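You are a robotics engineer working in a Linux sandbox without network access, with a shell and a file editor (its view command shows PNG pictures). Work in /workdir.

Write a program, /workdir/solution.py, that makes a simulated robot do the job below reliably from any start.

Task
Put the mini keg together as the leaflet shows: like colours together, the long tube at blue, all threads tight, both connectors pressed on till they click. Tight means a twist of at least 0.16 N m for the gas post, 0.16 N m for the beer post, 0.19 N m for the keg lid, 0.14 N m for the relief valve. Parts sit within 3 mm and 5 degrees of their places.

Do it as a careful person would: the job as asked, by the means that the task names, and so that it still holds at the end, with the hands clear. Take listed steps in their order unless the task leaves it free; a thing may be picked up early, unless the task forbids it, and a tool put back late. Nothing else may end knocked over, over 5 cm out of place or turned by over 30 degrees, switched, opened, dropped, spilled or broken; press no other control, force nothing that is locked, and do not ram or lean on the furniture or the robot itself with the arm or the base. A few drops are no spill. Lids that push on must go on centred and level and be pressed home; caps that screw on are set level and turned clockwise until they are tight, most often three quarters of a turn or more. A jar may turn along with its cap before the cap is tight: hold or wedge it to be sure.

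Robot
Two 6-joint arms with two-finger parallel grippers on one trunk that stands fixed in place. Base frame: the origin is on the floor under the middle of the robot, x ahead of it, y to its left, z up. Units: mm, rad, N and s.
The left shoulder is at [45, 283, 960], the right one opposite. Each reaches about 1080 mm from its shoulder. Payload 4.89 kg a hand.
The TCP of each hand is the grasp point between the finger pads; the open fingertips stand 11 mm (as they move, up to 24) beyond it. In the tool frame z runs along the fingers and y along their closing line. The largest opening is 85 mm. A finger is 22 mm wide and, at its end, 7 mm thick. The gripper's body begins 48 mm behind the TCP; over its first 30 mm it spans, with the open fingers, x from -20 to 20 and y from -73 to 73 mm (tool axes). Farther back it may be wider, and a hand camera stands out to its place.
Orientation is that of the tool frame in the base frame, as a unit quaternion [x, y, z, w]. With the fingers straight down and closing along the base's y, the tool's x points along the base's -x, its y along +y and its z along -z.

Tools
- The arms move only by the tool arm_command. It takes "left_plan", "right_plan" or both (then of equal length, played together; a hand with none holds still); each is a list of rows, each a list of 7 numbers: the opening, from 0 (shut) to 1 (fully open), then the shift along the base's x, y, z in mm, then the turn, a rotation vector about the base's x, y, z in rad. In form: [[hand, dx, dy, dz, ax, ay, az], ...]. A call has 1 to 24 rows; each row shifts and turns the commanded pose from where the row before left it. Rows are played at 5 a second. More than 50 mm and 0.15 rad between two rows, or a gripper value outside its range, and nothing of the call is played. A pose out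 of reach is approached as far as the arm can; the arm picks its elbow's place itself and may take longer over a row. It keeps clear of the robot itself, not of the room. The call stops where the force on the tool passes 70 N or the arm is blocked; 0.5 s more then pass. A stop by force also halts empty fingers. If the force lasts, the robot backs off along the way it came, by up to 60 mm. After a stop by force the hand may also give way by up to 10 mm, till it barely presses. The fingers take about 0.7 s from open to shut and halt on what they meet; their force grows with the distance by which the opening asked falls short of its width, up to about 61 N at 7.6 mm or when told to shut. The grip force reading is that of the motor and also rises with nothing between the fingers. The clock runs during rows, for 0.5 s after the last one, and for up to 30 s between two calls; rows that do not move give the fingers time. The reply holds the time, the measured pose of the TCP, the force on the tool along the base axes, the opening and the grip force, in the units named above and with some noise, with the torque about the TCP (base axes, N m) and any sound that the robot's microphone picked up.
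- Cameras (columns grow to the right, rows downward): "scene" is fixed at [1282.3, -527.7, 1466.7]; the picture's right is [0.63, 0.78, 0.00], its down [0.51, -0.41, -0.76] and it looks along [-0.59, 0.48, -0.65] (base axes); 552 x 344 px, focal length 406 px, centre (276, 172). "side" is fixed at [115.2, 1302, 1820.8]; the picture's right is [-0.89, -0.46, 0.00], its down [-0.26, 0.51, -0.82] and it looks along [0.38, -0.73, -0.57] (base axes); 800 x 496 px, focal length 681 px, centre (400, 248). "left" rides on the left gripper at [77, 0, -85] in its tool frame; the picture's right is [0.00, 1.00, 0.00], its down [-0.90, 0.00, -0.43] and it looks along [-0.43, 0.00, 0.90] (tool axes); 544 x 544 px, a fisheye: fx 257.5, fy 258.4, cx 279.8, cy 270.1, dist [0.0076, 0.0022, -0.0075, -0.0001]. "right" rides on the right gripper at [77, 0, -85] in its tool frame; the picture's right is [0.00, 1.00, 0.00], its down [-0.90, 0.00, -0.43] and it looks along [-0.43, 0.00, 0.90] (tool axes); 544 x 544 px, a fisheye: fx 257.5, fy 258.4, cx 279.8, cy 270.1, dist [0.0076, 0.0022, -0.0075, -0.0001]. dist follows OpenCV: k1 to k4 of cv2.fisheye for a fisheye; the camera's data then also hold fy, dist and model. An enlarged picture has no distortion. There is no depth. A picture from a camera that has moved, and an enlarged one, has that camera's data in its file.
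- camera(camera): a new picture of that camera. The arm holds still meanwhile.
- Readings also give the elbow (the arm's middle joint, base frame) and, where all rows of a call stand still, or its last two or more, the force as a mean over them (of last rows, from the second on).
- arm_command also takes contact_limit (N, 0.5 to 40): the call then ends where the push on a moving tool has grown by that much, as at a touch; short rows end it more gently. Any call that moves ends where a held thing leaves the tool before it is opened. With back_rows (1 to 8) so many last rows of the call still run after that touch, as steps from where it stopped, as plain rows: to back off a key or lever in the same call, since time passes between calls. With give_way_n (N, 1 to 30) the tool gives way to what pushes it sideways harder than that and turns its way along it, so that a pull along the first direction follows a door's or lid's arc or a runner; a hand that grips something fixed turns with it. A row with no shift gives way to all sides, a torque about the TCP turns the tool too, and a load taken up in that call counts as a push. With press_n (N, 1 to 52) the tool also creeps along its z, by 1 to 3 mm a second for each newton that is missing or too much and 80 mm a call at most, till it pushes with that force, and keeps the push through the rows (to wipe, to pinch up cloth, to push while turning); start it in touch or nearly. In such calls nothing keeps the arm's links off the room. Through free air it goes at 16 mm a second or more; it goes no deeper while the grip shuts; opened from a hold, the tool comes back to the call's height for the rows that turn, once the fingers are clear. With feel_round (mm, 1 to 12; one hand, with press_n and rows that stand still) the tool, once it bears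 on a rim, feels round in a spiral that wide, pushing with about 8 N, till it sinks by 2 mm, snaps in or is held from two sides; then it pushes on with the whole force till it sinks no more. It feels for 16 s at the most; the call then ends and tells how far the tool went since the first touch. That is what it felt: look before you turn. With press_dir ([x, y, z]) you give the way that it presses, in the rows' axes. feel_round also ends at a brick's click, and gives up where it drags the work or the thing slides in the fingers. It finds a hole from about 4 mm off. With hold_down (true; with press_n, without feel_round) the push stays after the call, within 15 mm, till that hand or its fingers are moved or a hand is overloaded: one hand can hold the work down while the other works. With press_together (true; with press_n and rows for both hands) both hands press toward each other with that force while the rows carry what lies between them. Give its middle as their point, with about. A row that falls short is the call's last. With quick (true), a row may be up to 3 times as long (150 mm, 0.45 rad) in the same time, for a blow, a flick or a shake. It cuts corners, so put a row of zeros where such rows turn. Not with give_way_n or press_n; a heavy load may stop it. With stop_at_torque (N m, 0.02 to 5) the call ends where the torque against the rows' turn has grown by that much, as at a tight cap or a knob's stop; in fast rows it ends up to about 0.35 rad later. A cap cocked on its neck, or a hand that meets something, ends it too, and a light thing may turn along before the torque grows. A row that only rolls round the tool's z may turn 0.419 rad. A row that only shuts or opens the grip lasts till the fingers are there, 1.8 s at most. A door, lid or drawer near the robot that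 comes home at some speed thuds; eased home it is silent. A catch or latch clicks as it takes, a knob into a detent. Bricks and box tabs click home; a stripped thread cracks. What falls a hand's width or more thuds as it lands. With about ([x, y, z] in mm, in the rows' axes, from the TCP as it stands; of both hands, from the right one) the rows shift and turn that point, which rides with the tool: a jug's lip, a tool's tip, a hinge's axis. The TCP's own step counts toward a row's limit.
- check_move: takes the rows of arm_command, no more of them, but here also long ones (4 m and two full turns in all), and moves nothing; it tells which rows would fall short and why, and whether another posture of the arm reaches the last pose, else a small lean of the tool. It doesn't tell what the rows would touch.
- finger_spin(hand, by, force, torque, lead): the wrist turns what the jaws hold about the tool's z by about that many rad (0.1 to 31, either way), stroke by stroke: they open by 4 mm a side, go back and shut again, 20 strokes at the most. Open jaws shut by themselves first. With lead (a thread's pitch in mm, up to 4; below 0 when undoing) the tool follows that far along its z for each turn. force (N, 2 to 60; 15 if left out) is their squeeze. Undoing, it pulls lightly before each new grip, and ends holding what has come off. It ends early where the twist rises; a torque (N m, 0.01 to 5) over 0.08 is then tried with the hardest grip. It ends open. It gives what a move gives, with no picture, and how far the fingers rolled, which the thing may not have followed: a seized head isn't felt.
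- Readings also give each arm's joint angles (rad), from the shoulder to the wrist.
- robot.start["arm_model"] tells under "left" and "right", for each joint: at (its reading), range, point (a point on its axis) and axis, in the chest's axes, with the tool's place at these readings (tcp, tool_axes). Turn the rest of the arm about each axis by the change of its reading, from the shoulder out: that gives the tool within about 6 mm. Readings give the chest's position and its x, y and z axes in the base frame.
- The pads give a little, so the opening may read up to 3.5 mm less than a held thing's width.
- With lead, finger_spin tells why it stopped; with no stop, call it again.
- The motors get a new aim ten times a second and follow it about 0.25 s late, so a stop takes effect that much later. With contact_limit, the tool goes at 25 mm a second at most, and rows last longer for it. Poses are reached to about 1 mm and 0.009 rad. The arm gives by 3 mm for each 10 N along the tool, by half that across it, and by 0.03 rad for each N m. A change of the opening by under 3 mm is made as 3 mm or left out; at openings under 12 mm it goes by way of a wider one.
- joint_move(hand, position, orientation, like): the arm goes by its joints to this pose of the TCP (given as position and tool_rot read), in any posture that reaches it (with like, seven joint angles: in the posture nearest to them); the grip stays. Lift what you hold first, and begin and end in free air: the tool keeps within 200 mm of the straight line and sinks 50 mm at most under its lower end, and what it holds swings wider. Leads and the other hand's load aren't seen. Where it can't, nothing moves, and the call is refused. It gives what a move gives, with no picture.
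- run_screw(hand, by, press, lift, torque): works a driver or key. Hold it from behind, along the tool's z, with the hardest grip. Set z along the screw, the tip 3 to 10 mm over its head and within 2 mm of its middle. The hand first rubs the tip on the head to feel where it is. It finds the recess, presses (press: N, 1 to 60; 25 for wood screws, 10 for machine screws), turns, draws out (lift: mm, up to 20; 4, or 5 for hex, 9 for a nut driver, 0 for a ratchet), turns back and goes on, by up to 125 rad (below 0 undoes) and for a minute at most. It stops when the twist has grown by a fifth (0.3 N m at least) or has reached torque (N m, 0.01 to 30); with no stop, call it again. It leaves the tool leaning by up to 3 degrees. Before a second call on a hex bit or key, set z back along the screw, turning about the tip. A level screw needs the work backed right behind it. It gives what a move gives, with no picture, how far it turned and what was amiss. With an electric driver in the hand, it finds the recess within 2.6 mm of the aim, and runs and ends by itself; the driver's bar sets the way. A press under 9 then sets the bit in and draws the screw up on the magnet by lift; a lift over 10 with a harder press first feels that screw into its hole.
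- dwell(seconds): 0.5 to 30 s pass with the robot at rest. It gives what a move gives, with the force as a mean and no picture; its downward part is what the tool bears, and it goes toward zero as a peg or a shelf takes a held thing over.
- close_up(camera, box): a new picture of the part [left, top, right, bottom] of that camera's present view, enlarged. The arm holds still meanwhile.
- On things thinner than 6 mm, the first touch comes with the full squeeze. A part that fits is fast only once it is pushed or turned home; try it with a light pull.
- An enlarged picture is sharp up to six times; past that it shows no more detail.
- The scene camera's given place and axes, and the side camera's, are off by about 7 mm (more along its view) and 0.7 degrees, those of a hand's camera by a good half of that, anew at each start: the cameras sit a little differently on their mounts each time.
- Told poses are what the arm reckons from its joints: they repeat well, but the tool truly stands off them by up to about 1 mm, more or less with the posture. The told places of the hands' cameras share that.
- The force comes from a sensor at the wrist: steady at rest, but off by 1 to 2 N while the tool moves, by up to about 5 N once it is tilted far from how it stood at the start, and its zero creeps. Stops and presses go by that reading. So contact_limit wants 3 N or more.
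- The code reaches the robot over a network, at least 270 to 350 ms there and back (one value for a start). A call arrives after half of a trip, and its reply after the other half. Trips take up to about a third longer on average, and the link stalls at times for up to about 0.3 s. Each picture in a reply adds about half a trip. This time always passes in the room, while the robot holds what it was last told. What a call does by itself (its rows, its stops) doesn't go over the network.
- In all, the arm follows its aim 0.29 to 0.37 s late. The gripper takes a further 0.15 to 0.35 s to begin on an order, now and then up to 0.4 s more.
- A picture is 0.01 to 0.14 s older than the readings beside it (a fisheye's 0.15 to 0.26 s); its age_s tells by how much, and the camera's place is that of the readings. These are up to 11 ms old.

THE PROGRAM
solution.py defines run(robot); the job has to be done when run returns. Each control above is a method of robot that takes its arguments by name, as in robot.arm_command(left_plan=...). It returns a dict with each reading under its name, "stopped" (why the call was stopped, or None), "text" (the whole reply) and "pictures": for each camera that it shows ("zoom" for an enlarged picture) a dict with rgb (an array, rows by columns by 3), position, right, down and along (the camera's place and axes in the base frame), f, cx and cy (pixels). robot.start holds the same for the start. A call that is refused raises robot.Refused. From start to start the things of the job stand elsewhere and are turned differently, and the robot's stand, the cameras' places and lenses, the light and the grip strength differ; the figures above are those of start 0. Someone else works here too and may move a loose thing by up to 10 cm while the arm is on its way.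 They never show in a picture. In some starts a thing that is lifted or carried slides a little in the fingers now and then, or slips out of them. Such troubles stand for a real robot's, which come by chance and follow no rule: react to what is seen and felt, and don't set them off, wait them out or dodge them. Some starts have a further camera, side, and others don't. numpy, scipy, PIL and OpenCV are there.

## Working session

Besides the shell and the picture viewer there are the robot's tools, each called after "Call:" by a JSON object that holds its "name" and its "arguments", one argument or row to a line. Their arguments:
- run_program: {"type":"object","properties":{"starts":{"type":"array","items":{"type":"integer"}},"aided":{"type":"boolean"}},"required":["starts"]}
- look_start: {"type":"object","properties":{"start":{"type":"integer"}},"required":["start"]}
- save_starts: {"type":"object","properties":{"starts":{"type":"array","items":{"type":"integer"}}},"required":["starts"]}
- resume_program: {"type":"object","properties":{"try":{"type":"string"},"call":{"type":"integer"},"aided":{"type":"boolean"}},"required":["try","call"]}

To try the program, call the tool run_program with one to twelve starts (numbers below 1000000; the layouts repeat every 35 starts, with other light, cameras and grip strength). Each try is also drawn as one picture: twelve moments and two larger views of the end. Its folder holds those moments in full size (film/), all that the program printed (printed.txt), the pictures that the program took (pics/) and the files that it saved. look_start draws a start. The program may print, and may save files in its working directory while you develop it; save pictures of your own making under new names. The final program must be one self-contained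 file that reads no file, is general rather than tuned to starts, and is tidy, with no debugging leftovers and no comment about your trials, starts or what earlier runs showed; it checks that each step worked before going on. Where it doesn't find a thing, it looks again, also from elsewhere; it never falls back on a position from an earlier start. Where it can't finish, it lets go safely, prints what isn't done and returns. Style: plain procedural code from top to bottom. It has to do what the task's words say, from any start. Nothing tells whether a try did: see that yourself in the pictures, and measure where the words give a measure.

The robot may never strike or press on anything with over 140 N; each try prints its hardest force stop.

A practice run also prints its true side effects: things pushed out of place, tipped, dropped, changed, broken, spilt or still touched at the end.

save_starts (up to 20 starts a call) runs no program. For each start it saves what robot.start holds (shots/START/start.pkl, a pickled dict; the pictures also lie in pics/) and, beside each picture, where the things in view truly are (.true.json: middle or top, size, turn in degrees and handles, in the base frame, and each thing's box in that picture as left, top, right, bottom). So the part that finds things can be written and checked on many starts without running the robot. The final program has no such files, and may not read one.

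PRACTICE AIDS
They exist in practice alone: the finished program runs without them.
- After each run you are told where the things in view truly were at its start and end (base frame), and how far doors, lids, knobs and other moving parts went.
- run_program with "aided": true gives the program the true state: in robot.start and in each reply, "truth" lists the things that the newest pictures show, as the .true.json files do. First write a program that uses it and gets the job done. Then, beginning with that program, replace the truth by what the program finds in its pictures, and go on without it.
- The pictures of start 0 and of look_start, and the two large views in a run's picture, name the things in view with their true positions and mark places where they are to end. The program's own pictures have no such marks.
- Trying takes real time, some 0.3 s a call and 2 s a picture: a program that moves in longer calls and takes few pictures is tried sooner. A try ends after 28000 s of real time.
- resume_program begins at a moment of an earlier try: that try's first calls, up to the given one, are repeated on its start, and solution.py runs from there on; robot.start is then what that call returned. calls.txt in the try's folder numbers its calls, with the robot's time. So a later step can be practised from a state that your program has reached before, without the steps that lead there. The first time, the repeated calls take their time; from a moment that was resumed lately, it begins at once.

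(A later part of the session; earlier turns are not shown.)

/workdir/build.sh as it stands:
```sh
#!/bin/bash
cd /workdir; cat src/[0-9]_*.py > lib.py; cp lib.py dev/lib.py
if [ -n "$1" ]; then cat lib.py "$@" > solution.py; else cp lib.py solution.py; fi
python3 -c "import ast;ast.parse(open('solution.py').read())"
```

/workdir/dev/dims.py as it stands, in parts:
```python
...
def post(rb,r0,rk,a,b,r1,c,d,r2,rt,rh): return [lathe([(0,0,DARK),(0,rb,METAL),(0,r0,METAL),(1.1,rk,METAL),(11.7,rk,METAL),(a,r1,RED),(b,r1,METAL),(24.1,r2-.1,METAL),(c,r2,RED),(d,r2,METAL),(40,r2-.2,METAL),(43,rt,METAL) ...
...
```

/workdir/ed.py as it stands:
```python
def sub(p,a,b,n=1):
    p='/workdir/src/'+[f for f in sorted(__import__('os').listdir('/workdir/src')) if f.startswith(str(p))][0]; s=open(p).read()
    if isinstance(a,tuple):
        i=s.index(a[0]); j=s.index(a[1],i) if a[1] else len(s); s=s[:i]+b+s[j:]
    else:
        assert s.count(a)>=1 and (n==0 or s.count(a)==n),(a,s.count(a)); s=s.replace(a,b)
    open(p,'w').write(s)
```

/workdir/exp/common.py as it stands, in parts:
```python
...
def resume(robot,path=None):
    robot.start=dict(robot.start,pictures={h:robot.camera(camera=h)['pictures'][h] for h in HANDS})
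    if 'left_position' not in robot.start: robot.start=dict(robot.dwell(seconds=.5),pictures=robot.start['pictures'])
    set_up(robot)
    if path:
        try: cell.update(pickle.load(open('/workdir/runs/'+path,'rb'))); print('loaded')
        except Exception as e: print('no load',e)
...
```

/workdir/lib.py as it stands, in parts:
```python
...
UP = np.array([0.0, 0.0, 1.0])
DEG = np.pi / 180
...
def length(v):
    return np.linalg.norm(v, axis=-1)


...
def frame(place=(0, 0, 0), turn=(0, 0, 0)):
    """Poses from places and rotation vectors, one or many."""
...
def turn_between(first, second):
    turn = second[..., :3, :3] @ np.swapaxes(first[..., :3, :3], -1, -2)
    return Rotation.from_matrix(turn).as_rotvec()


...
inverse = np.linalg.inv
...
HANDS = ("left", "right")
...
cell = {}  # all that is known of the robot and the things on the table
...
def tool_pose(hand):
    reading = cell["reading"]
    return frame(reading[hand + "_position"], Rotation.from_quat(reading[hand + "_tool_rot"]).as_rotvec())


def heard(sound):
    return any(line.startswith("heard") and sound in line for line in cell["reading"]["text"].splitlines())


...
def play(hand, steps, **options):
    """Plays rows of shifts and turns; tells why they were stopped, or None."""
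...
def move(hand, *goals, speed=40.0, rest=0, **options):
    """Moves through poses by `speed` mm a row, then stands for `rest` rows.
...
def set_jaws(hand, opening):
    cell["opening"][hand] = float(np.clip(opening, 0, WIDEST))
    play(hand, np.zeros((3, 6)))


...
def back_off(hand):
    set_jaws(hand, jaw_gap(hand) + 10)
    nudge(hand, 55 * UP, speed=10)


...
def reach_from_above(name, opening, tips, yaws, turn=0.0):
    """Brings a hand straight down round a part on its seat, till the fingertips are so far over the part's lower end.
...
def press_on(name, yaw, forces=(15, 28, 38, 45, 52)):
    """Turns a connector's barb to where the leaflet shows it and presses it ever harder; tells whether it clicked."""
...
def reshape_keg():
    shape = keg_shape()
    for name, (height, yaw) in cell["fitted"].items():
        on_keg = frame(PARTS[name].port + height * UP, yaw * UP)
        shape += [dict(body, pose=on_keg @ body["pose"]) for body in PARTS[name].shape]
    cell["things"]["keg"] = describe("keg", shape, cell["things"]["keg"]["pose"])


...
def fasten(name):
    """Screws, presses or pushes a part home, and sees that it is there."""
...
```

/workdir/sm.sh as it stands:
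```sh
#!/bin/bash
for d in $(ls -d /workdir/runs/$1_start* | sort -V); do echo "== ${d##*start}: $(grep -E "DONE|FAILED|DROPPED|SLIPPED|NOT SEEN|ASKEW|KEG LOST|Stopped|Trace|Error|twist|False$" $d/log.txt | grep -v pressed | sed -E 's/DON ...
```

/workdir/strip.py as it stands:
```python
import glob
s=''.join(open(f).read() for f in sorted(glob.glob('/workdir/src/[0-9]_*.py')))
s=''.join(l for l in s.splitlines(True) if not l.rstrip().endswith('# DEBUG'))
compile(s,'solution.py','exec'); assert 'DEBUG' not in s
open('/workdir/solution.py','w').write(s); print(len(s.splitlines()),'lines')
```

Call:
{"name": "resume_program", "arguments": {
  "try": "052_start203",
  "call": 565,
  "aided": true
}}

```text
start 203: the program ran to its end; ended at 1532 s after 14 calls; force stops 0; side effects: none; picture: runs/055_start203/film.png
truly, at the start (base frame, mm): mini keg middle [783.0, 13.0, 817.0], turned -114.0 degrees; short dip tube middle [904.0, 233.0, 745.0], turned -147.0 degrees; poppet middle [791.0, 255.0, 754.0], turned -155.0 degrees; long dip tube middle [870.0, -310.0, 819.0], turned -90.0 degrees; poppet middle [780.0, -216.0, 754.0], turned -27.0 degrees; gas post middle [777.0, 359.0, 762.0], turned -50.0 degrees; gas connector middle [811.0, 300.0, 760.0], turned -158.0 degrees; beer post middle [870.0, -178.0, 756.0], turned 103.0 degrees; beer connector middle [668.0, -280.0, 760.0], turned -20.0 degrees; keg lid middle [695.0, 239.0, 761.0], turned -109.0 degrees; relief valve middle [665.0, -220.0, 762.0], turned -8.0 degrees; gas fitting board middle [799.0, 335.0, 753.0], turned -83.0 degrees; beer fitting board middle [780.0, -270.0, 762.0], turned -90.0 degrees
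truly, at the end (base frame, mm): mini keg middle [785.0, 12.0, 817.0], turned -114.0 degrees; short dip tube middle [771.0, 69.0, 875.0], turned -95.0 degrees; poppet middle [771.0, 68.0, 906.0], turned 10.0 degrees; long dip tube middle [733.0, -15.0, 826.0], turned -16.0 degrees; poppet middle [733.0, -15.0, 906.0], turned -124.0 degrees; gas post middle [771.0, 69.0, 904.0], turned 95.0 degrees; gas connector middle [780.0, 65.0, 925.0], turned -115.0 degrees; beer post middle [733.0, -15.0, 903.0], turned -64.0 degrees; beer connector middle [668.0, -280.0, 760.0], turned -20.0 degrees; keg lid middle [810.0, 0.0, 896.0], turned -108.0 degrees; relief valve middle [810.0, 0.0, 914.0], turned -139.0 degrees; gas fitting board middle [799.0, 335.0, 753.0], turned -83.0 degrees; mini keg leaflet middle [1097.0, 65.0, 873.0], turned -84.0 degrees; kitchen scale tare button middle [365.0, -664.0, 839.0], slid to -0.0 (shut 0.0, open 2.0); beer fitting board middle [780.0, -270.0, 762.0], turned -90.0 degrees; kitchen scale middle [420.0, -750.0, 829.0], turned 180.0 degrees
truly, parts that move: kitchen scale tare button slides from 0 (shut) to 2 (open) mm: -0 at the start, -0 to -0 on the way, -0 at the end
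```

```bash
cd /workdir && cat $(ls -d runs/05*_start203 | tail -1)/log.txt
```

```text
loaded
start [772.1  68.7 956.3] [0. 0. 0.] [-0.72, 0.06, 0.65] False None | true [760.0, 70.0, 938.0] 1 84.0 keg [785.0, 12.0, 817.0] -114.0
turned [770.   70.3 957.3] [-0.4  1.1  0.3] [-3.5, -1.1, 0.8] False None | true [780.0, 65.0, 939.0] 2 -115.0 keg [785.0, 12.0, 817.0] -114.0
15 [769.5  70.  950.1] [-0.4  0.7  0.3] [-2.85, 0.19, 11.59] False None | true [780.0, 65.0, 932.0] 1 -115.0 keg [785.0, 12.0, 817.0] -114.0
28 [769.2  70.1 948.2] [-0.7 -0.1  0.3] [-1.84, 0.45, 25.9] False None | true [780.0, 65.0, 930.0] 1 -115.0 keg [785.0, 12.0, 817.0] -114.0
38 [768.9  69.8 941.6] [-0.7 -0.4  0.3] [-1.44, 0.05, 34.73] True None | true [780.0, 65.0, 925.0] 0 -115.0 keg [785.0, 12.0, 817.0] -114.0
end [766.7  70.8 975.9] [-0.3  0.6  0.4] [-0.7, -0.5, -0.1] False None | true [780.0, 65.0, 925.0] 0 -115.0 keg [785.0, 12.0, 817.0] -114.0
src/9_run.py:243:    straighten_connectors(2.5 * DEG)
src/8_fasten.py:96:        if clicked or length(turn_between(tool_pose(hand), turned)) > 2.5 * DEG:
```

```bash
cd /workdir && cat > /tmp/e.py <<'EOF'
import sys; sys.path.insert(0,'/workdir')
from ed import sub
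sub(8,('def press_on(',None),'''def press_on(name, yaw, forces=(15, 28, 38, 45, 52)):
    """Turns a connector's barb to where the leaflet shows it and presses it ever harder; tells whether it clicked.

    Until the connector is on, the hand gives way to the sides, so as not to cock it on its post.
    """
    hand = reach_from_above(name, 39, 15.5, yaw + np.array([-0.5, 0.5]) * np.pi, -yaw)
    if hand is None:
        return False
    set_jaws(hand, 13)
    tool, yielding = tool_pose(hand), {"give_way_n": 2} if forces else {}
    move(hand, frame(tool[:3, 3], -yaw * UP) @ frame(-tool[:3, 3]) @ tool, rest=1, **yielding)
    turned = tool_pose(hand)
    cell["things"][name]["pose"] = turned @ inverse(tool) @ cell["things"][name]["pose"]
    clicked = False
    for force in forces:
        if clicked or length(turn_between(tool_pose(hand), turned)) > 4 * DEG:
            break
        play(hand, np.zeros((12, 6)), press_n=force, **yielding)
        clicked = heard("snap") or heard("click")
        cell["aim"][hand] = tool_pose(hand)
        print("  pressed", force, clicked, (turn_between(turned, tool_pose(hand)) / DEG).round(1))  # DEBUG
    back_off(hand)
    return clicked
''')
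EOF
python3 /tmp/e.py && cat > exp/r10.py <<'EOF'

def main(robot):
    resume(robot,'052_start203/cell0559.pkl')
    cell['aim']={h:tool_pose(h) for h in HANDS}
    cell['fitted']['gas connector']=(34.7,0.02); reshape_keg()
    fasten('gas connector')
def choose(r): return main
EOF
./build.sh exp/common.py exp/r10.py
```

```text
(no output)
```

Call:
{"name": "resume_program", "arguments": {
  "try": "052_start203",
  "call": 578,
  "aided": true
}}

```text
start 203: the program ran to its end; ended at 1590 s after 22 calls; force stops 1, the hardest at 70 N; side effects: none; picture: runs/056_start203/film.png
truly, at the start (base frame, mm): mini keg middle [783.0, 13.0, 817.0], turned -114.0 degrees; short dip tube middle [904.0, 233.0, 745.0], turned -147.0 degrees; poppet middle [791.0, 255.0, 754.0], turned -155.0 degrees; long dip tube middle [870.0, -310.0, 819.0], turned -90.0 degrees; poppet middle [780.0, -216.0, 754.0], turned -27.0 degrees; gas post middle [777.0, 359.0, 762.0], turned -50.0 degrees; gas connector middle [811.0, 300.0, 760.0], turned -158.0 degrees; beer post middle [870.0, -178.0, 756.0], turned 103.0 degrees; beer connector middle [668.0, -280.0, 760.0], turned -20.0 degrees; keg lid middle [695.0, 239.0, 761.0], turned -109.0 degrees; relief valve middle [665.0, -220.0, 762.0], turned -8.0 degrees; gas fitting board middle [799.0, 335.0, 753.0], turned -83.0 degrees; beer fitting board middle [780.0, -270.0, 762.0], turned -90.0 degrees
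truly, at the end (base frame, mm): mini keg middle [785.0, 12.0, 817.0], turned -114.0 degrees; gas post middle [771.0, 69.0, 904.0], turned 95.0 degrees; gas connector middle [781.0, 64.0, 925.0], turned -117.0 degrees; beer post middle [733.0, -15.0, 903.0], turned -64.0 degrees; beer connector middle [668.0, -280.0, 760.0], turned -20.0 degrees; keg lid middle [811.0, 0.0, 896.0], turned -108.0 degrees; relief valve middle [811.0, 0.0, 914.0], turned -139.0 degrees; kitchen scale tare button middle [365.0, -664.0, 839.0], slid to -0.0 (shut 0.0, open 2.0); mini keg leaflet middle [1097.0, 65.0, 873.0], turned -84.0 degrees; gas fitting board middle [799.0, 335.0, 753.0], turned -83.0 degrees; kitchen scale middle [420.0, -750.0, 829.0], turned 180.0 degrees; sponge middle [660.0, -690.0, 836.0], turned 0.0 degrees; beer fitting board middle [780.0, -270.0, 762.0], turned -90.0 degrees
truly, parts that move: kitchen scale tare button slides from 0 (shut) to 2 (open) mm: -0 at the start, -0 to -0 on the way, -0 at the end
```

```bash
cd /workdir && d=$(ls -d runs/05*_start203 | tail -1); cut -c1-170 $d/log.txt; grep -E "give_way" $d/calls.log | cut -c1-200 | sed -E 's/\[0\. 0\. 0\.\] \[0\. 0\. 0\.\]//'
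```

```text
loaded
  keg 0.26 [ 0.92 -1.11 -0.  ]
  pressed 15 False [-0.1 -0.3 -0.2]
  pressed 28 False [-0.3 -0.6 -0.2]
  pressed 38 False [-0.3 -1.1 -0.2]
  pressed 45 True [-0.3 -1.  -0.4]
  on seat gas connector 0.36 [0.16 0.48 1.28] 0.24 [ 0.66 -0.24 23.93] 2.0 -2.6
  TRUE gas connector [-45.88 -24.8  185.  ] 3 -3.0 [23. 67.] keg [785.0, 12.0, 817.0] -114.0 call 22
11 1562.3 arm_c {give_way_n: 2} l x2 o13.0 [0. 0. 0.] [-0. 0. -0.02] -> p[771.6 68.1 954.0] f[-0.9 1.1 0.8] t[-0.04 -0.17 0.08] w26.0 j-0.12
12 1565.8 arm_c {press_n: 15 give_way_n: 2} l x12 o13.0  -> p[771.4 68.2 953.9] f[-1.49 1.2 13.63] t[-0.03 -0.09 -0.01] w26.0 j-0.13
13 1569.2 arm_c {press_n: 28 give_way_n: 2} l x12 o13.0  -> p[771.3 68.4 953.1] f[-2.17 1.54 26.5] t[-0.07 -0.04 -0.02] w26.0 j-0.13
14 1572.6 arm_c {press_n: 38 give_way_n: 2} l x12 o13.0  -> p[771.2 68.5 952.7] f[-1.82 1.42 37.04] t[-0.04 -0.12 0.01] w26.0 j-0.13
15 1575.4 arm_c {press_n: 45 give_way_n: 2} l x12 o13.0  -> p[769.7 69.4 941.9] f[-2.73 1.58 39.97] t[0.03 -0.05 -0.02] w26.0 j-0.13 heard: snap | stopped in row 10 (left hand): t
```

```bash
cd /workdir && python3 strip.py && cp solution.py dev/sol_057_final.py && ./build.sh exp/common.py
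```

```text
2379 lines
```

Call:
{"name": "run_program", "arguments": {
  "starts": [208,209,210,211,212,213,214,215,216,217,218,219]
}}

```text
start 208: the program ran to its end; ended at 1662 s after 605 calls; force stops 0; side effects: none; picture: runs/057_start208/film.png
truly, at the start (base frame, mm): mini keg middle [726.0, -75.0, 817.0], turned -102.0 degrees; short dip tube middle [894.0, 204.0, 761.0], turned -169.0 degrees; poppet middle [695.0, 261.0, 754.0], turned 156.0 degrees; long dip tube middle [886.0, -350.0, 819.0], turned -95.0 degrees; poppet middle [699.0, -310.0, 754.0], turned 85.0 degrees; gas post middle [889.0, 292.0, 762.0], turned -175.0 degrees; gas connector middle [697.0, 350.0, 760.0], turned 100.0 degrees; beer post middle [826.0, -382.0, 763.0], turned -35.0 degrees; beer connector middle [670.0, -400.0, 751.0], turned -68.0 degrees; keg lid middle [802.0, 294.0, 764.0], turned 131.0 degrees; relief valve middle [919.0, -366.0, 762.0], turned -26.0 degrees; beer fitting board middle [800.0, -302.0, 762.0], turned -95.0 degrees; sponge middle [660.0, -740.0, 836.0], turned 0.0 degrees
truly, at the end (base frame, mm): mini keg middle [727.0, -76.0, 817.0], turned -103.0 degrees; short dip tube middle [702.0, -23.0, 875.0], turned 172.0 degrees; poppet middle [702.0, -23.0, 906.0], turned -25.0 degrees; long dip tube middle [682.0, -113.0, 826.0], turned 76.0 degrees; poppet middle [682.0, -112.0, 906.0], turned 27.0 degrees; gas post middle [702.0, -23.0, 904.0], turned 69.0 degrees; gas connector middle [711.0, -25.0, 925.0], turned -103.0 degrees; beer post middle [682.0, -113.0, 904.0], turned -76.0 degrees; beer connector middle [691.0, -115.0, 925.0], turned -102.0 degrees; keg lid middle [754.0, -82.0, 896.0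], turned 106.0 degrees; relief valve middle [754.0, -82.0, 914.0], turned 1.0 degrees; kitchen scale tare button middle [365.0, -714.0, 839.0], slid to -0.0 (shut 0.0, open 2.0)
truly, parts that move: kitchen scale tare button slides from 0 (shut) to 2 (open) mm: -0 at the start, -0 to -0 on the way, -0 at the end

start 209: the program ran to its end; ended at 1878 s after 736 calls; force stops 0; side effects: none; picture: runs/057_start209/film.png
truly, at the start (base frame, mm): mini keg middle [788.0, -110.0, 817.0], turned 66.0 degrees; short dip tube middle [831.0, 301.0, 770.0], turned -100.0 degrees; poppet middle [927.0, 264.0, 745.0], turned 160.0 degrees; long dip tube middle [866.0, -407.0, 819.0], turned -89.0 degrees; poppet middle [915.0, -400.0, 755.0], turned -131.0 degrees; gas post middle [855.0, 243.0, 762.0], turned -129.0 degrees; gas connector middle [642.0, 286.0, 755.0], turned 124.0 degrees; beer post middle [861.0, -468.0, 753.0], turned -96.0 degrees; beer connector middle [705.0, -291.0, 759.0], turned 175.0 degrees; keg lid middle [679.0, 197.0, 764.0], turned 39.0 degrees; relief valve middle [791.0, -297.0, 762.0], turned -44.0 degrees
truly, at the end (base frame, mm): mini keg middle [789.0, -110.0, 817.0], turned 65.0 degrees; short dip tube middle [802.0, -167.0, 875.0], turned 61.0 degrees; poppet middle [802.0, -167.0, 906.0], turned 138.0 degrees; long dip tube middle [841.0, -83.0, 826.0], turned 10.0 degrees; poppet middle [841.0, -83.0, 906.0], turned -153.0 degrees; gas post middle [802.0, -166.0, 904.0], turned 111.0 degrees; gas connector middle [794.0, -162.0, 925.0], turned 65.0 degrees; beer post middle [841.0, -83.0, 904.0], turned -142.0 degrees; beer connector middle [832.0, -79.0, 925.0], turned 65.0 degrees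; keg lid middle [763.0, -98.0, 896.0], turned 150.0 degrees; relief valve middle [763.0, -98.0, 914.0], turned -20.0 degrees; kitchen scale tare button middle [365.0, -764.0, 839.0], slid to -0.0 (shut 0.0, open 2.0)
truly, parts that move: kitchen scale tare button slides from 0 (shut) to 2 (open) mm: -0 at the start, -0 to -0 on the way, -0 at the end

start 210: the program ran to its end; ended at 2020 s after 733 calls; force stops 0; side effects: none; picture: runs/057_start210/film.png
truly, at the start (base frame, mm): mini keg middle [779.0, 29.0, 817.0], turned 40.0 degrees; short dip tube middle [917.0, 303.0, 770.0], turned 114.0 degrees; poppet middle [632.0, 366.0, 745.0], turned -21.0 degrees; long dip tube middle [867.0, -308.0, 819.0], turned -91.0 degrees; poppet middle [821.0, -223.0, 754.0], turned 96.0 degrees; gas post middle [945.0, 352.0, 753.0], turned -22.0 degrees; gas connector middle [667.0, 299.0, 759.0], turned -128.0 degrees; beer post middle [650.0, -161.0, 753.0], turned 114.0 degrees; beer connector middle [666.0, -358.0, 756.0], turned -118.0 degrees; keg lid middle [779.0, 240.0, 764.0], turned -52.0 degrees; relief valve middle [957.0, -271.0, 753.0], turned -53.0 degrees; beer fitting board middle [778.0, -266.0, 762.0], turned -91.0 degrees; gas fitting board middle [793.0, 295.0, 753.0], turned -86.0 degrees
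truly, at the end (base frame, mm): mini keg middle [769.0, 41.0, 817.0], turned 39.0 degrees; short dip tube middle [756.0, -16.0, 875.0], turned -25.0 degrees; poppet middle [756.0, -16.0, 906.0], turned -48.0 degrees; long dip tube middle [827.0, 42.0, 826.0], turned 34.0 degrees; poppet middle [827.0, 42.0, 906.0], turned -48.0 degrees; gas post middle [756.0, -16.0, 904.0], turned -51.0 degrees; gas connector middle [750.0, -9.0, 925.0], turned 39.0 degrees; beer post middle [827.0, 42.0, 903.0], turned -167.0 degrees; beer connector middle [820.0, 50.0, 925.0], turned 39.0 degrees; keg lid middle [751.0, 62.0, 896.0], turned -58.0 degrees; relief valve middle [751.0, 62.0, 914.0], turned -41.0 degrees; kitchen scale tare button middle [365.0, -664.0, 839.0], slid to -0.0 (shut 0.0, open 2.0); kitchen scale middle [420.0, -750.0, 829.0], turned 180.0 degrees; sponge middle [660.0, -690.0, 836.0], turned 0.0 degrees
truly, parts that move: kitchen scale tare button slides from 0 (shut) to 2 (open) mm: -0 at the start, -0 to -0 on the way, -0 at the end

start 211: the program ran to its end; ended at 1946 s after 750 calls; force stops 0; side effects: none; picture: runs/057_start211/film.png
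truly, at the start (base frame, mm): mini keg middle [776.0, 6.0, 817.0], turned 78.0 degrees; short dip tube middle [920.0, 316.0, 761.0], turned 98.0 degrees; poppet middle [699.0, 418.0, 755.0], turned -10.0 degrees; long dip tube middle [909.0, -322.0, 819.0], turned -88.0 degrees; poppet middle [833.0, -230.0, 754.0], turned 67.0 degrees; gas post middle [842.0, 305.0, 763.0], turned -142.0 degrees; gas connector middle [659.0, 239.0, 758.0], turned -113.0 degrees; beer post middle [757.0, -167.0, 753.0], turned 67.0 degrees; beer connector middle [797.0, -346.0, 760.0], turned 65.0 degrees; keg lid middle [716.0, 370.0, 764.0], turned 89.0 degrees; relief valve middle [773.0, -281.0, 762.0], turned 43.0 degrees; beer fitting board middle [818.0, -285.0, 762.0], turned -88.0 degrees; sponge middle [660.0, -690.0, 836.0], turned 0.0 degrees
truly, at the end (base frame, mm): mini keg middle [771.0, 10.0, 817.0], turned 81.0 degrees; short dip tube middle [799.0, -41.0, 875.0], turned 156.0 degrees; long dip tube middle [814.0, 49.0, 826.0], turned 38.0 degrees; poppet middle [813.0, 50.0, 906.0], turned 133.0 degrees; gas post middle [799.0, -41.0, 904.0], turned 86.0 degrees; gas connector middle [789.0, -40.0, 925.0], turned 80.0 degrees; beer post middle [814.0, 50.0, 903.0], turned -44.0 degrees; beer connector middle [804.0, 51.0, 925.0], turned 80.0 degrees; keg lid middle [743.0, 15.0, 896.0], turned 63.0 degrees; relief valve middle [743.0, 15.0, 914.0], turned 18.0 degrees; kitchen scale tare button middle [365.0, -664.0, 839.0], slid to -0.0 (shut 0.0, open 2.0); kitchen scale middle [420.0, -750.0, 829.0], turned 180.0 degrees; sponge middle [660.0, -690.0, 836.0], turned 0.0 degrees
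truly, parts that move: kitchen scale tare button slides from 0 (shut) to 2 (open) mm: -0 at the start, -0 to -0 on the way, -0 at the end

start 212: the program ran to its end; ended at 1688 s after 643 calls; force stops 0; side effects: none; picture: runs/057_start212/film.png
truly, at the start (base frame, mm): mini keg middle [792.0, 50.0, 817.0], turned -171.0 degrees; short dip tube middle [801.0, 215.0, 745.0], turned 127.0 degrees; poppet middle [658.0, 330.0, 754.0], turned -8.0 degrees; long dip tube middle [878.0, -322.0, 819.0], turned -88.0 degrees; poppet middle [902.0, -349.0, 754.0], turned -78.0 degrees; gas post middle [845.0, 447.0, 753.0], turned 92.0 degrees; gas connector middle [705.0, 280.0, 760.0], turned 20.0 degrees; beer post middle [810.0, -281.0, 762.0], turned -30.0 degrees; beer connector middle [667.0, -204.0, 756.0], turned 55.0 degrees; keg lid middle [899.0, 288.0, 764.0], turned -133.0 degrees; relief valve middle [644.0, -330.0, 753.0], turned 113.0 degrees; beer fitting board middle [786.0, -285.0, 762.0], turned -88.0 degrees; gas fitting board middle [771.0, 331.0, 753.0], turned -92.0 degrees; sponge middle [660.0, -690.0, 836.0], turned 0.0 degrees
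truly, at the end (base frame, mm): mini keg middle [792.0, 49.0, 817.0], turned -172.0 degrees; short dip tube middle [833.0, 91.0, 875.0], turned -90.0 degrees; poppet middle [833.0, 91.0, 906.0], turned 104.0 degrees; long dip tube middle [742.0, 79.0, 826.0], turned 34.0 degrees; gas post middle [833.0, 91.0, 904.0], turned -107.0 degrees; gas connector middle [834.0, 81.0, 925.0], turned -173.0 degrees; beer post middle [742.0, 78.0, 904.0], turned -83.0 degrees; beer connector middle [743.0, 69.0, 925.0], turned -172.0 degrees; keg lid middle [796.0, 21.0, 896.0], turned -143.0 degrees; relief valve middle [796.0, 21.0, 914.0], turned 30.0 degrees; kitchen scale tare button middle [365.0, -664.0, 839.0], slid to -0.0 (shut 0.0, open 2.0); kitchen scale middle [420.0, -750.0, 829.0], turned 180.0 degrees; sponge middle [660.0, -690.0, 836.0], turned 0.0 degrees
truly, parts that move: kitchen scale tare button slides from 0 (shut) to 2 (open) mm: -0 at the start, -0 to -0 on the way, -0 at the end

start 213: the program ran to its end; ended at 1746 s after 665 calls; force stops 0; side effects: none; picture: runs/057_start213/film.png
truly, at the start (base frame, mm): mini keg middle [744.0, 16.0, 817.0], turned 146.0 degrees; short dip tube middle [841.0, 327.0, 770.0], turned -70.0 degrees; poppet middle [922.0, 248.0, 755.0], turned 51.0 degrees; long dip tube middle [864.0, -343.0, 819.0], turned -107.0 degrees; poppet middle [746.0, -192.0, 754.0], turned 93.0 degrees; gas post middle [924.0, 298.0, 753.0], turned -17.0 degrees; gas connector middle [665.0, 299.0, 760.0], turned -177.0 degrees; beer post middle [929.0, -330.0, 753.0], turned -21.0 degrees; beer connector middle [661.0, -230.0, 757.0], turned 105.0 degrees; keg lid middle [685.0, 372.0,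 764.0], turned 66.0 degrees; relief valve middle [755.0, -351.0, 762.0], turned -124.0 degrees; beer fitting board middle [790.0, -279.0, 762.0], turned -107.0 degrees
truly, at the end (base frame, mm): mini keg middle [745.0, 16.0, 817.0], turned 144.0 degrees; short dip tube middle [803.0, 19.0, 875.0], turned -62.0 degrees; poppet middle [803.0, 19.0, 906.0], turned -37.0 degrees; long dip tube middle [728.0, 72.0, 826.0], turned 141.0 degrees; poppet middle [728.0, 72.0, 906.0], turned -171.0 degrees; gas post middle [803.0, 19.0, 903.0], turned 139.0 degrees; gas connector middle [797.0, 11.0, 925.0], turned 143.0 degrees; beer post middle [728.0, 72.0, 904.0], turned -79.0 degrees; beer connector middle [722.0, 64.0, 925.0], turned 144.0 degrees; keg lid middle [729.0, -7.0, 896.0], turned 37.0 degrees; relief valve middle [729.0, -7.0, 914.0], turned -94.0 degrees; kitchen scale tare button middle [365.0, -664.0, 839.0], slid to -0.0 (shut 0.0, open 2.0); kitchen scale middle [420.0, -750.0, 829.0], turned 180.0 degrees; sponge middle [660.0, -690.0, 836.0], turned 0.0 degrees
truly, parts that move: kitchen scale tare button slides from 0 (shut) to 2 (open) mm: -0 at the start, -0 to -0 on the way, -0 at the end; pizza box back wall turns from 90 (shut) to 0 (open) degrees: -0 at the start, -0 to -0 on the way, -0 at the end; pizza box left back ear turns from 90 (shut) to 0 (open) degrees: 0 at the start, 0 to 0 on the way, 0 at the end; pizza box lid turns from 90 (shut) to 0 (open) degrees: 0 at the start, 0 to 0 on the way, 0 at the end; pizza box left lid wing turns from 90 (shut) to 0 (open) degrees: 0 at the start, 0 to 0 on the way, 0 at the end

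start 214: the program ran to its end; ended at 1801 s after 687 calls; force stops 0; side effects: none; picture: runs/057_start214/film.png
truly, at the start (base frame, mm): mini keg middle [761.0, 35.0, 817.0], turned -138.0 degrees; short dip tube middle [825.0, 423.0, 761.0], turned -57.0 degrees; poppet middle [815.0, 353.0, 754.0], turned -83.0 degrees; long dip tube middle [887.0, -318.0, 819.0], turned -90.0 degrees; poppet middle [908.0, -348.0, 754.0], turned -155.0 degrees; gas post middle [869.0, 416.0, 753.0], turned 97.0 degrees; gas connector middle [722.0, 356.0, 759.0], turned 59.0 degrees; beer post middle [755.0, -173.0, 753.0], turned 71.0 degrees; beer connector middle [687.0, -197.0, 758.0], turned 56.0 degrees; keg lid middle [728.0, 270.0, 764.0], turned -36.0 degrees; relief valve middle [637.0, -350.0, 753.0], turned -65.0 degrees; beer fitting board middle [797.0, -278.0, 762.0], turned -90.0 degrees; gas fitting board middle [786.0, 299.0, 753.0], turned -77.0 degrees
truly, at the end (base frame, mm): mini keg middle [762.0, 34.0, 817.0], turned -138.0 degrees; short dip tube middle [772.0, 92.0, 875.0], turned 155.0 degrees; poppet middle [772.0, 91.0, 906.0], turned 126.0 degrees; long dip tube middle [703.0, 31.0, 826.0], turned 30.0 degrees; poppet middle [703.0, 31.0, 906.0], turned -122.0 degrees; gas post middle [772.0, 92.0, 903.0], turned -69.0 degrees; gas connector middle [779.0, 85.0, 925.0], turned -138.0 degrees; beer post middle [703.0, 31.0, 903.0], turned -1.0 degrees; beer connector middle [710.0, 23.0, 925.0], turned -139.0 degrees; keg lid middle [780.0, 14.0, 896.0], turned -49.0 degrees; relief valve middle [780.0, 14.0, 914.0], turned -43.0 degrees; kitchen scale tare button middle [365.0, -664.0, 839.0], slid to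 -0.0 (shut 0.0, open 2.0); kitchen scale middle [420.0, -750.0, 829.0], turned 180.0 degrees; sponge middle [660.0, -690.0, 836.0], turned 0.0 degrees
truly, parts that move: kitchen scale tare button slides from 0 (shut) to 2 (open) mm: -0 at the start, -0 to -0 on the way, -0 at the end

start 215: the program ran to its end; ended at 1720 s after 645 calls; force stops 0; side effects: none; picture: runs/057_start215/film.png
truly, at the start (base frame, mm): mini keg middle [805.0, 85.0, 817.0], turned -136.0 degrees; short dip tube middle [894.0, 369.0, 770.0], turned 43.0 degrees; poppet middle [864.0, 414.0, 754.0], turned -158.0 degrees; long dip tube middle [862.0, -318.0, 819.0], turned -90.0 degrees; poppet middle [805.0, -179.0, 755.0], turned 85.0 degrees; gas post middle [727.0, 267.0, 762.0], turned -148.0 degrees; gas connector middle [772.0, 440.0, 751.0], turned 109.0 degrees; beer post middle [745.0, -169.0, 753.0], turned 127.0 degrees; beer connector middle [739.0, -316.0, 760.0], turned -122.0 degrees; keg lid middle [644.0, 313.0, 762.0], turned -81.0 degrees; relief valve middle [677.0, -242.0, 762.0], turned 105.0 degrees; gas fitting board middle [781.0, 330.0, 753.0], turned -86.0 degrees; beer fitting board middle [772.0, -279.0, 762.0], turned -90.0 degrees
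truly, at the end (base frame, mm): mini keg middle [806.0, 85.0, 817.0], turned -136.0 degrees; short dip tube middle [815.0, 142.0, 875.0], turned -21.0 degrees; poppet middle [815.0, 143.0, 906.0], turned -31.0 degrees; long dip tube middle [748.0, 79.0, 826.0], turned -67.0 degrees; poppet middle [748.0, 79.0, 906.0], turned 109.0 degrees; gas post middle [815.0, 143.0, 904.0], turned 106.0 degrees; gas connector middle [822.0, 136.0, 925.0], turned -136.0 degrees; beer post middle [748.0, 79.0, 904.0], turned 140.0 degrees; beer connector middle [755.0, 72.0, 925.0], turned -136.0 degrees; keg lid middle [826.0, 64.0, 896.0], turned -92.0 degrees; relief valve middle [826.0, 64.0, 914.0], turned -14.0 degrees; kitchen scale tare button middle [365.0, -664.0, 839.0], slid to -0.0 (shut 0.0, open 2.0); kitchen scale middle [420.0, -750.0, 829.0], turned 180.0 degrees; sponge middle [660.0, -690.0, 836.0], turned 0.0 degrees
truly, parts that move: kitchen scale tare button slides from 0 (shut) to 2 (open) mm: -0 at the start, -0 to -0 on the way, -0 at the end

start 216: the program ran to its end; ended at 1699 s after 629 calls; force stops 0; side effects: none; picture: runs/057_start216/film.png
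truly, at the start (base frame, mm): mini keg middle [812.0, -16.0, 817.0], turned -1.0 degrees; short dip tube middle [825.0, 248.0, 761.0], turned 17.0 degrees; poppet middle [638.0, 377.0, 755.0], turned -22.0 degrees; long dip tube middle [869.0, -322.0, 819.0], turned -82.0 degrees; poppet middle [706.0, -177.0, 755.0], turned -30.0 degrees; gas post middle [761.0, 332.0, 763.0], turned -13.0 degrees; gas connector middle [699.0, 332.0, 760.0], turned -89.0 degrees; beer post middle [829.0, -344.0, 763.0], turned 45.0 degrees; beer connector middle [727.0, -350.0, 760.0], turned -164.0 degrees; keg lid middle [840.0, 305.0, 764.0], turned 110.0 degrees; relief valve middle [672.0, -271.0, 762.0], turned 173.0 degrees; gas fitting board middle [816.0, 369.0, 753.0], turned -74.0 degrees
truly, at the end (base frame, mm): mini keg middle [792.0, -26.0, 817.0], turned -2.0 degrees; short dip tube middle [745.0, -60.0, 875.0], turned -104.0 degrees; poppet middle [745.0, -60.0, 906.0], turned -67.0 degrees; long dip tube middle [837.0, -63.0, 826.0], turned 127.0 degrees; poppet middle [837.0, -63.0, 906.0], turned -18.0 degrees; gas post middle [745.0, -60.0, 904.0], turned 131.0 degrees; gas connector middle [746.0, -50.0, 925.0], turned -3.0 degrees; beer post middle [837.0, -63.0, 904.0], turned -138.0 degrees; beer connector middle [837.0, -53.0, 925.0], turned -2.0 degrees; keg lid middle [793.0, 2.0, 896.0], turned 101.0 degrees; relief valve middle [793.0, 2.0, 914.0], turned 130.0 degrees; kitchen scale tare button middle [365.0, -664.0, 839.0], slid to -0.0 (shut 0.0, open 2.0); kitchen scale middle [420.0, -750.0, 829.0], turned 180.0 degrees; sponge middle [660.0, -690.0, 836.0], turned 0.0 degrees
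truly, parts that move: kitchen scale tare button slides from 0 (shut) to 2 (open) mm: -0 at the start, -0 to -0 on the way, -0 at the end

start 217: the program ran to its end; ended at 1845 s after 706 calls; force stops 0; side effects: none; picture: runs/057_start217/film.png
truly, at the start (base frame, mm): mini keg middle [845.0, 4.0, 817.0], turned 162.0 degrees; short dip tube middle [933.0, 378.0, 770.0], turned 53.0 degrees; poppet middle [908.0, 361.0, 754.0], turned -80.0 degrees; long dip tube middle [943.0, -278.0, 819.0], turned -85.0 degrees; poppet middle [862.0, -184.0, 754.0], turned 108.0 degrees; gas post middle [706.0, 372.0, 756.0], turned 124.0 degrees; gas connector middle [703.0, 281.0, 755.0], turned -177.0 degrees; beer post middle [824.0, -230.0, 763.0], turned -21.0 degrees; beer connector middle [741.0, -305.0, 760.0], turned -21.0 degrees; keg lid middle [861.0, 248.0, 764.0], turned 76.0 degrees; relief valve middle [891.0, -362.0, 753.0], turned 150.0 degrees; gas fitting board middle [853.0, 301.0, 753.0], turned -83.0 degrees
truly, at the end (base frame, mm): mini keg middle [827.0, 1.0, 817.0], turned 156.0 degrees; short dip tube middle [884.0, 14.0, 875.0], turned 79.0 degrees; poppet middle [884.0, 14.0, 906.0], turned 68.0 degrees; long dip tube middle [800.0, 52.0, 826.0], turned -59.0 degrees; poppet middle [800.0, 52.0, 906.0], turned 103.0 degrees; gas post middle [884.0, 15.0, 903.0], turned 77.0 degrees; gas connector middle [880.0, 6.0, 925.0], turned 155.0 degrees; beer post middle [800.0, 52.0, 904.0], turned 140.0 degrees; beer connector middle [796.0, 43.0, 925.0], turned 156.0 degrees; keg lid middle [816.0, -25.0, 896.0], turned 57.0 degrees; relief valve middle [816.0, -25.0, 914.0], turned -177.0 degrees; kitchen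 scale tare button middle [415.0, -664.0, 839.0], slid to -0.0 (shut 0.0, open 2.0); kitchen scale middle [470.0, -750.0, 829.0], turned 180.0 degrees
truly, parts that move: kitchen scale tare button slides from 0 (shut) to 2 (open) mm: -0 at the start, -0 to -0 on the way, -0 at the end

start 218: the program ran to its end; ended at 1794 s after 671 calls; force stops 0; side effects: none; picture: runs/057_start218/film.png
truly, at the start (base frame, mm): mini keg middle [803.0, 40.0, 817.0], turned 59.0 degrees; short dip tube middle [893.0, 247.0, 770.0], turned -130.0 degrees; poppet middle [734.0, 325.0, 754.0], turned 77.0 degrees; long dip tube middle [909.0, -375.0, 819.0], turned -96.0 degrees; poppet middle [789.0, -244.0, 754.0], turned 84.0 degrees; gas post middle [917.0, 297.0, 762.0], turned -133.0 degrees; gas connector middle [676.0, 370.0, 756.0], turned -162.0 degrees; beer post middle [954.0, -252.0, 756.0], turned 50.0 degrees; beer connector middle [729.0, -252.0, 759.0], turned 56.0 degrees; keg lid middle [830.0, 266.0, 764.0], turned -26.0 degrees; relief valve middle [732.0, -345.0, 762.0], turned -83.0 degrees; gas fitting board middle [821.0, 322.0, 753.0], turned -93.0 degrees
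truly, at the end (base frame, mm): mini keg middle [782.0, 46.0, 817.0], turned 59.0 degrees; short dip tube middle [789.0, -12.0, 875.0], turned 16.0 degrees; poppet middle [789.0, -12.0, 906.0], turned 103.0 degrees; long dip tube middle [836.0, 67.0, 826.0], turned -73.0 degrees; poppet middle [837.0, 67.0, 906.0], turned 154.0 degrees; gas post middle [789.0, -12.0, 904.0], turned -176.0 degrees; gas connector middle [780.0, -7.0, 925.0], turned 60.0 degrees; beer post middle [836.0, 67.0, 904.0], turned 116.0 degrees; beer connector middle [828.0, 72.0, 925.0], turned 59.0 degrees; keg lid middle [758.0, 60.0, 896.0], turned -43.0 degrees; relief valve middle [758.0, 60.0, 914.0], turned -165.0 degrees; kitchen scale tare button middle [415.0, -714.0, 839.0], slid to -0.0 (shut 0.0, open 2.0)
truly, parts that move: kitchen scale tare button slides from 0 (shut) to 2 (open) mm: -0 at the start, -0 to -0 on the way, -0 at the end; pizza box left back ear turns from 90 (shut) to 0 (open) degrees: 0 at the start, 0 to 0 on the way, 0 at the end; pizza box left lid wing turns from 90 (shut) to 0 (open) degrees: 0 at the start, 0 to 0 on the way, 0 at the end; pizza box left side turns from 90 (shut) to 0 (open) degrees: 0 at the start, 0 to 0 on the way, 0 at the end

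start 219: the program ran to its end; ended at 1736 s after 682 calls; force stops 0; side effects: none; picture: runs/057_start219/film.png
truly, at the start (base frame, mm): mini keg middle [798.0, -15.0, 817.0], turned 107.0 degrees; short dip tube middle [875.0, 369.0, 770.0], turned -170.0 degrees; poppet middle [775.0, 372.0, 754.0], turned -40.0 degrees; long dip tube middle [866.0, -340.0, 819.0], turned -86.0 degrees; poppet middle [896.0, -327.0, 754.0], turned -54.0 degrees; gas post middle [924.0, 309.0, 763.0], turned 166.0 degrees; gas connector middle [683.0, 355.0, 760.0], turned 112.0 degrees; beer post middle [651.0, -379.0, 763.0], turned 82.0 degrees; beer connector middle [733.0, -223.0, 756.0], turned 56.0 degrees; keg lid middle [671.0, 219.0, 761.0], turned -116.0 degrees; relief valve middle [923.0, -239.0, 753.0], turned 40.0 degrees; gas fitting board middle [793.0, 298.0, 753.0], turned -90.0 degrees; beer fitting board middle [773.0, -307.0, 762.0], turned -86.0 degrees
truly, at the end (base frame, mm): mini keg middle [789.0, -25.0, 817.0], turned 106.0 degrees; short dip tube middle [836.0, -60.0, 875.0], turned 96.0 degrees; poppet middle [836.0, -60.0, 906.0], turned 92.0 degrees; long dip tube middle [811.0, 29.0, 826.0], turned -119.0 degrees; poppet middle [811.0, 28.0, 906.0], turned 173.0 degrees; gas post middle [836.0, -60.0, 904.0], turned -172.0 degrees; gas connector middle [827.0, -62.0, 925.0], turned 105.0 degrees; beer post middle [811.0, 29.0, 904.0], turned -175.0 degrees; beer connector middle [801.0, 26.0, 925.0], turned 106.0 degrees; keg lid middle [762.0, -33.0, 896.0], turned -125.0 degrees; relief valve middle [762.0, -33.0, 914.0], turned 58.0 degrees; kitchen scale tare button middle [365.0, -714.0, 839.0],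 slid to -0.0 (shut 0.0, open 2.0)
truly, parts that move: kitchen scale tare button slides from 0 (shut) to 2 (open) mm: -0 at the start, -0 to -0 on the way, -0 at the end
```

```bash
cd /workdir && python3 strip.py; ./sm.sh 057; for d in runs/057_start*; do echo "${d##*start}: $(grep pressed $d/log.txt | awk '{printf "%s%s ", $2, ($3=="True"?"!":"")}') | $(grep -E 'pressed.*True' $d/log.txt | sed 's/.*True//' | tr -s ' \n' ' ') | $(tail -1 $d/log.txt)"; done
```

```text
2379 lines
== 208: +stub;+ltub;stage;+gpop;+bpop;The gas post has taken at0.29 N m.;+gpos;The beer post has taken at0.28 N m.;+bpos;The lid has taken at0.33 N m.;+l;The valve has taken at0.26 N m.;+v;+gcon;+bcon;
== 209:  SET FAILED; SET FAILED; DROPPED;+stub;+ltub;stage; SET FAILED; SET FAILED; DROPPED;stage;+gpop;+bpop;stage;The gas post has taken at0.29 N m.;+gpos;The beer post has taken at0.31 N m.;+bpos;The lid has taken at0.34 N m.;+l;The valve has taken at0.30 N m.;+v;+gcon;+bcon;
== 210: +stub;+ltub;stage;stage; TAKE FAILED;stage;+gpop;+bpop;The gas post has taken at0.29 N m.;+gpos;The beer post has taken at0.29 N m.;+bpos;The lid has taken at0.34 N m.;+l;stage; SLIPPED; TAKE FAILED;The valve has taken at0.24 N m.;+v;+gcon;+bcon;
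== 211:  SET FAILED; SET FAILED;+stub;+ltub;stage;+gpop;+bpop;The gas post has taken at0.30 N m.;+gpos;The beer post has taken at0.39 N m.;+bpos;The lid has taken at0.33 N m.;+l;The valve has taken at0.24 N m.;+v;+gcon;+bcon;
== 212: +stub;+ltub;stage;+gpop;+bpop;The gas post has taken at0.28 N m.;+gpos;The beer post has taken at0.28 N m.;+bpos;The lid has taken at0.33 N m.;+l;The valve has taken at0.33 N m.;+v;+gcon;+bcon;
== 213:  TAKE FAILED; DROPPED; TAKE FAILED; DROPPED;+stub;+ltub;stage;+gpop;+bpop;The gas post has taken at0.29 N m.;+gpos;The beer post has taken at0.29 N m.;+bpos;The lid has taken at0.35 N m.;+l;The valve has taken at0.24 N m.;+v;+gcon;+bcon;
== 214: +stub;+ltub;stage;+gpop;+bpop; TAKE FAILED; DROPPED;The gas post has taken at0.48 N m.;+gpos;The beer post has taken at0.59 N m.;+bpos;The lid has taken at0.33 N m.;+l;The valve has taken at0.24 N m.;+v;+gcon;+bcon;
== 215:  TAKE FAILED; DROPPED;+stub;+ltub;+gpop;+bpop;The gas post has taken at0.28 N m.;+gpos;The beer post has taken at0.29 N m.;+bpos; SET FAILED; SET FAILED; DROPPED;The lid has taken at0.34 N m.;+l;The valve has taken at0.26 N m.;+v;+gcon;+bcon;
== 216: +stub;+ltub;+gpop;+bpop;The gas post has taken at0.28 N m.;+gpos;The beer post has taken at0.30 N m.;+bpos;The lid has taken at0.34 N m.;+l;The valve has taken at0.30 N m.;+v;+gcon;+bcon;
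== 217: +stub;+ltub;stage;+gpop;+bpop;The gas post has taken at0.29 N m.;+gpos;The beer post has taken at0.31 N m.;+bpos;The lid has taken at0.34 N m.;+l;The valve has taken at0.25 N m.;+v;+gcon;+bcon;
== 218: +stub;+ltub;stage;stage;+gpop;+bpop;The gas post has taken at0.28 N m.;+gpos;The beer post has taken at0.29 N m.;+bpos;The lid has taken at0.34 N m.;+l;The valve has taken at0.26 N m.;+v;+gcon;+bcon;
== 219: +stub;+ltub;stage;+gpop;+bpop;The gas post has taken at0.29 N m.;+gpos;The beer post has taken at0.29 N m.;+bpos; SLIPPED;The lid has taken at0.33 N m.;+l;The valve has taken at0.24 N m.;+v;+gcon;+bcon;
208: 15 28! 15 28 38!  |  [ 0.1 -0.8 0. ] [ 0.2 -0.7 0. ]  | The keg is put together.
209: 15 28 38! 15 28 38!  |  [ 0.1 -0.9 0.1] [ 0.3 -1. -0.1]  | The keg is put together.
210: 15 28 38! 15 28!  |  [ 0.3 -0.9 -0. ] [-0.2 -0.7 0. ]  | The keg is put together.
211: 15 28! 15 28!  |  [-0.4 -0.5 -0.1] [-0.6 -0.6 -0. ]  | The keg is put together.
212: 15 28 38! 15 28!  |  [-0.4 -0.7 0.3] [-0.1 0.2 0.1]  | The keg is put together.
213: 15 28 38! 15 28!  |  [-0.5 -0.8 0. ] [0. 0.2 0. ]  | The keg is put together.
214: 15 28! 15 28!  |  [-0.3 -0.7 0.4] [ 0.2 -0.7 -0. ]  | The keg is put together.
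215: 15 28 38! 15 28!  |  [-0.3 -1. 0. ] [-0.2 -0.8 -0.1]  | The keg is put together.
216: 15 28! 15 28!  |  [ 0.6 -0.8 -0.1] [ 0.2 -0. 0.2]  | The keg is put together.
217: 15 28! 15 28 38!  |  [-0.3 -0.8 -0. ] [-0.3 0.5 0.4]  | The keg is put together.
218: 15 28 38! 15 28 38 45!  |  [ 0.3 -0.9 0. ] [-0.3 -1.4 0. ]  | The keg is put together.
219: 15 28 38! 15 28!  |  [ 0.3 -1. -0. ] [-0.1 -0.1 0.1]  | The keg is put together.
```

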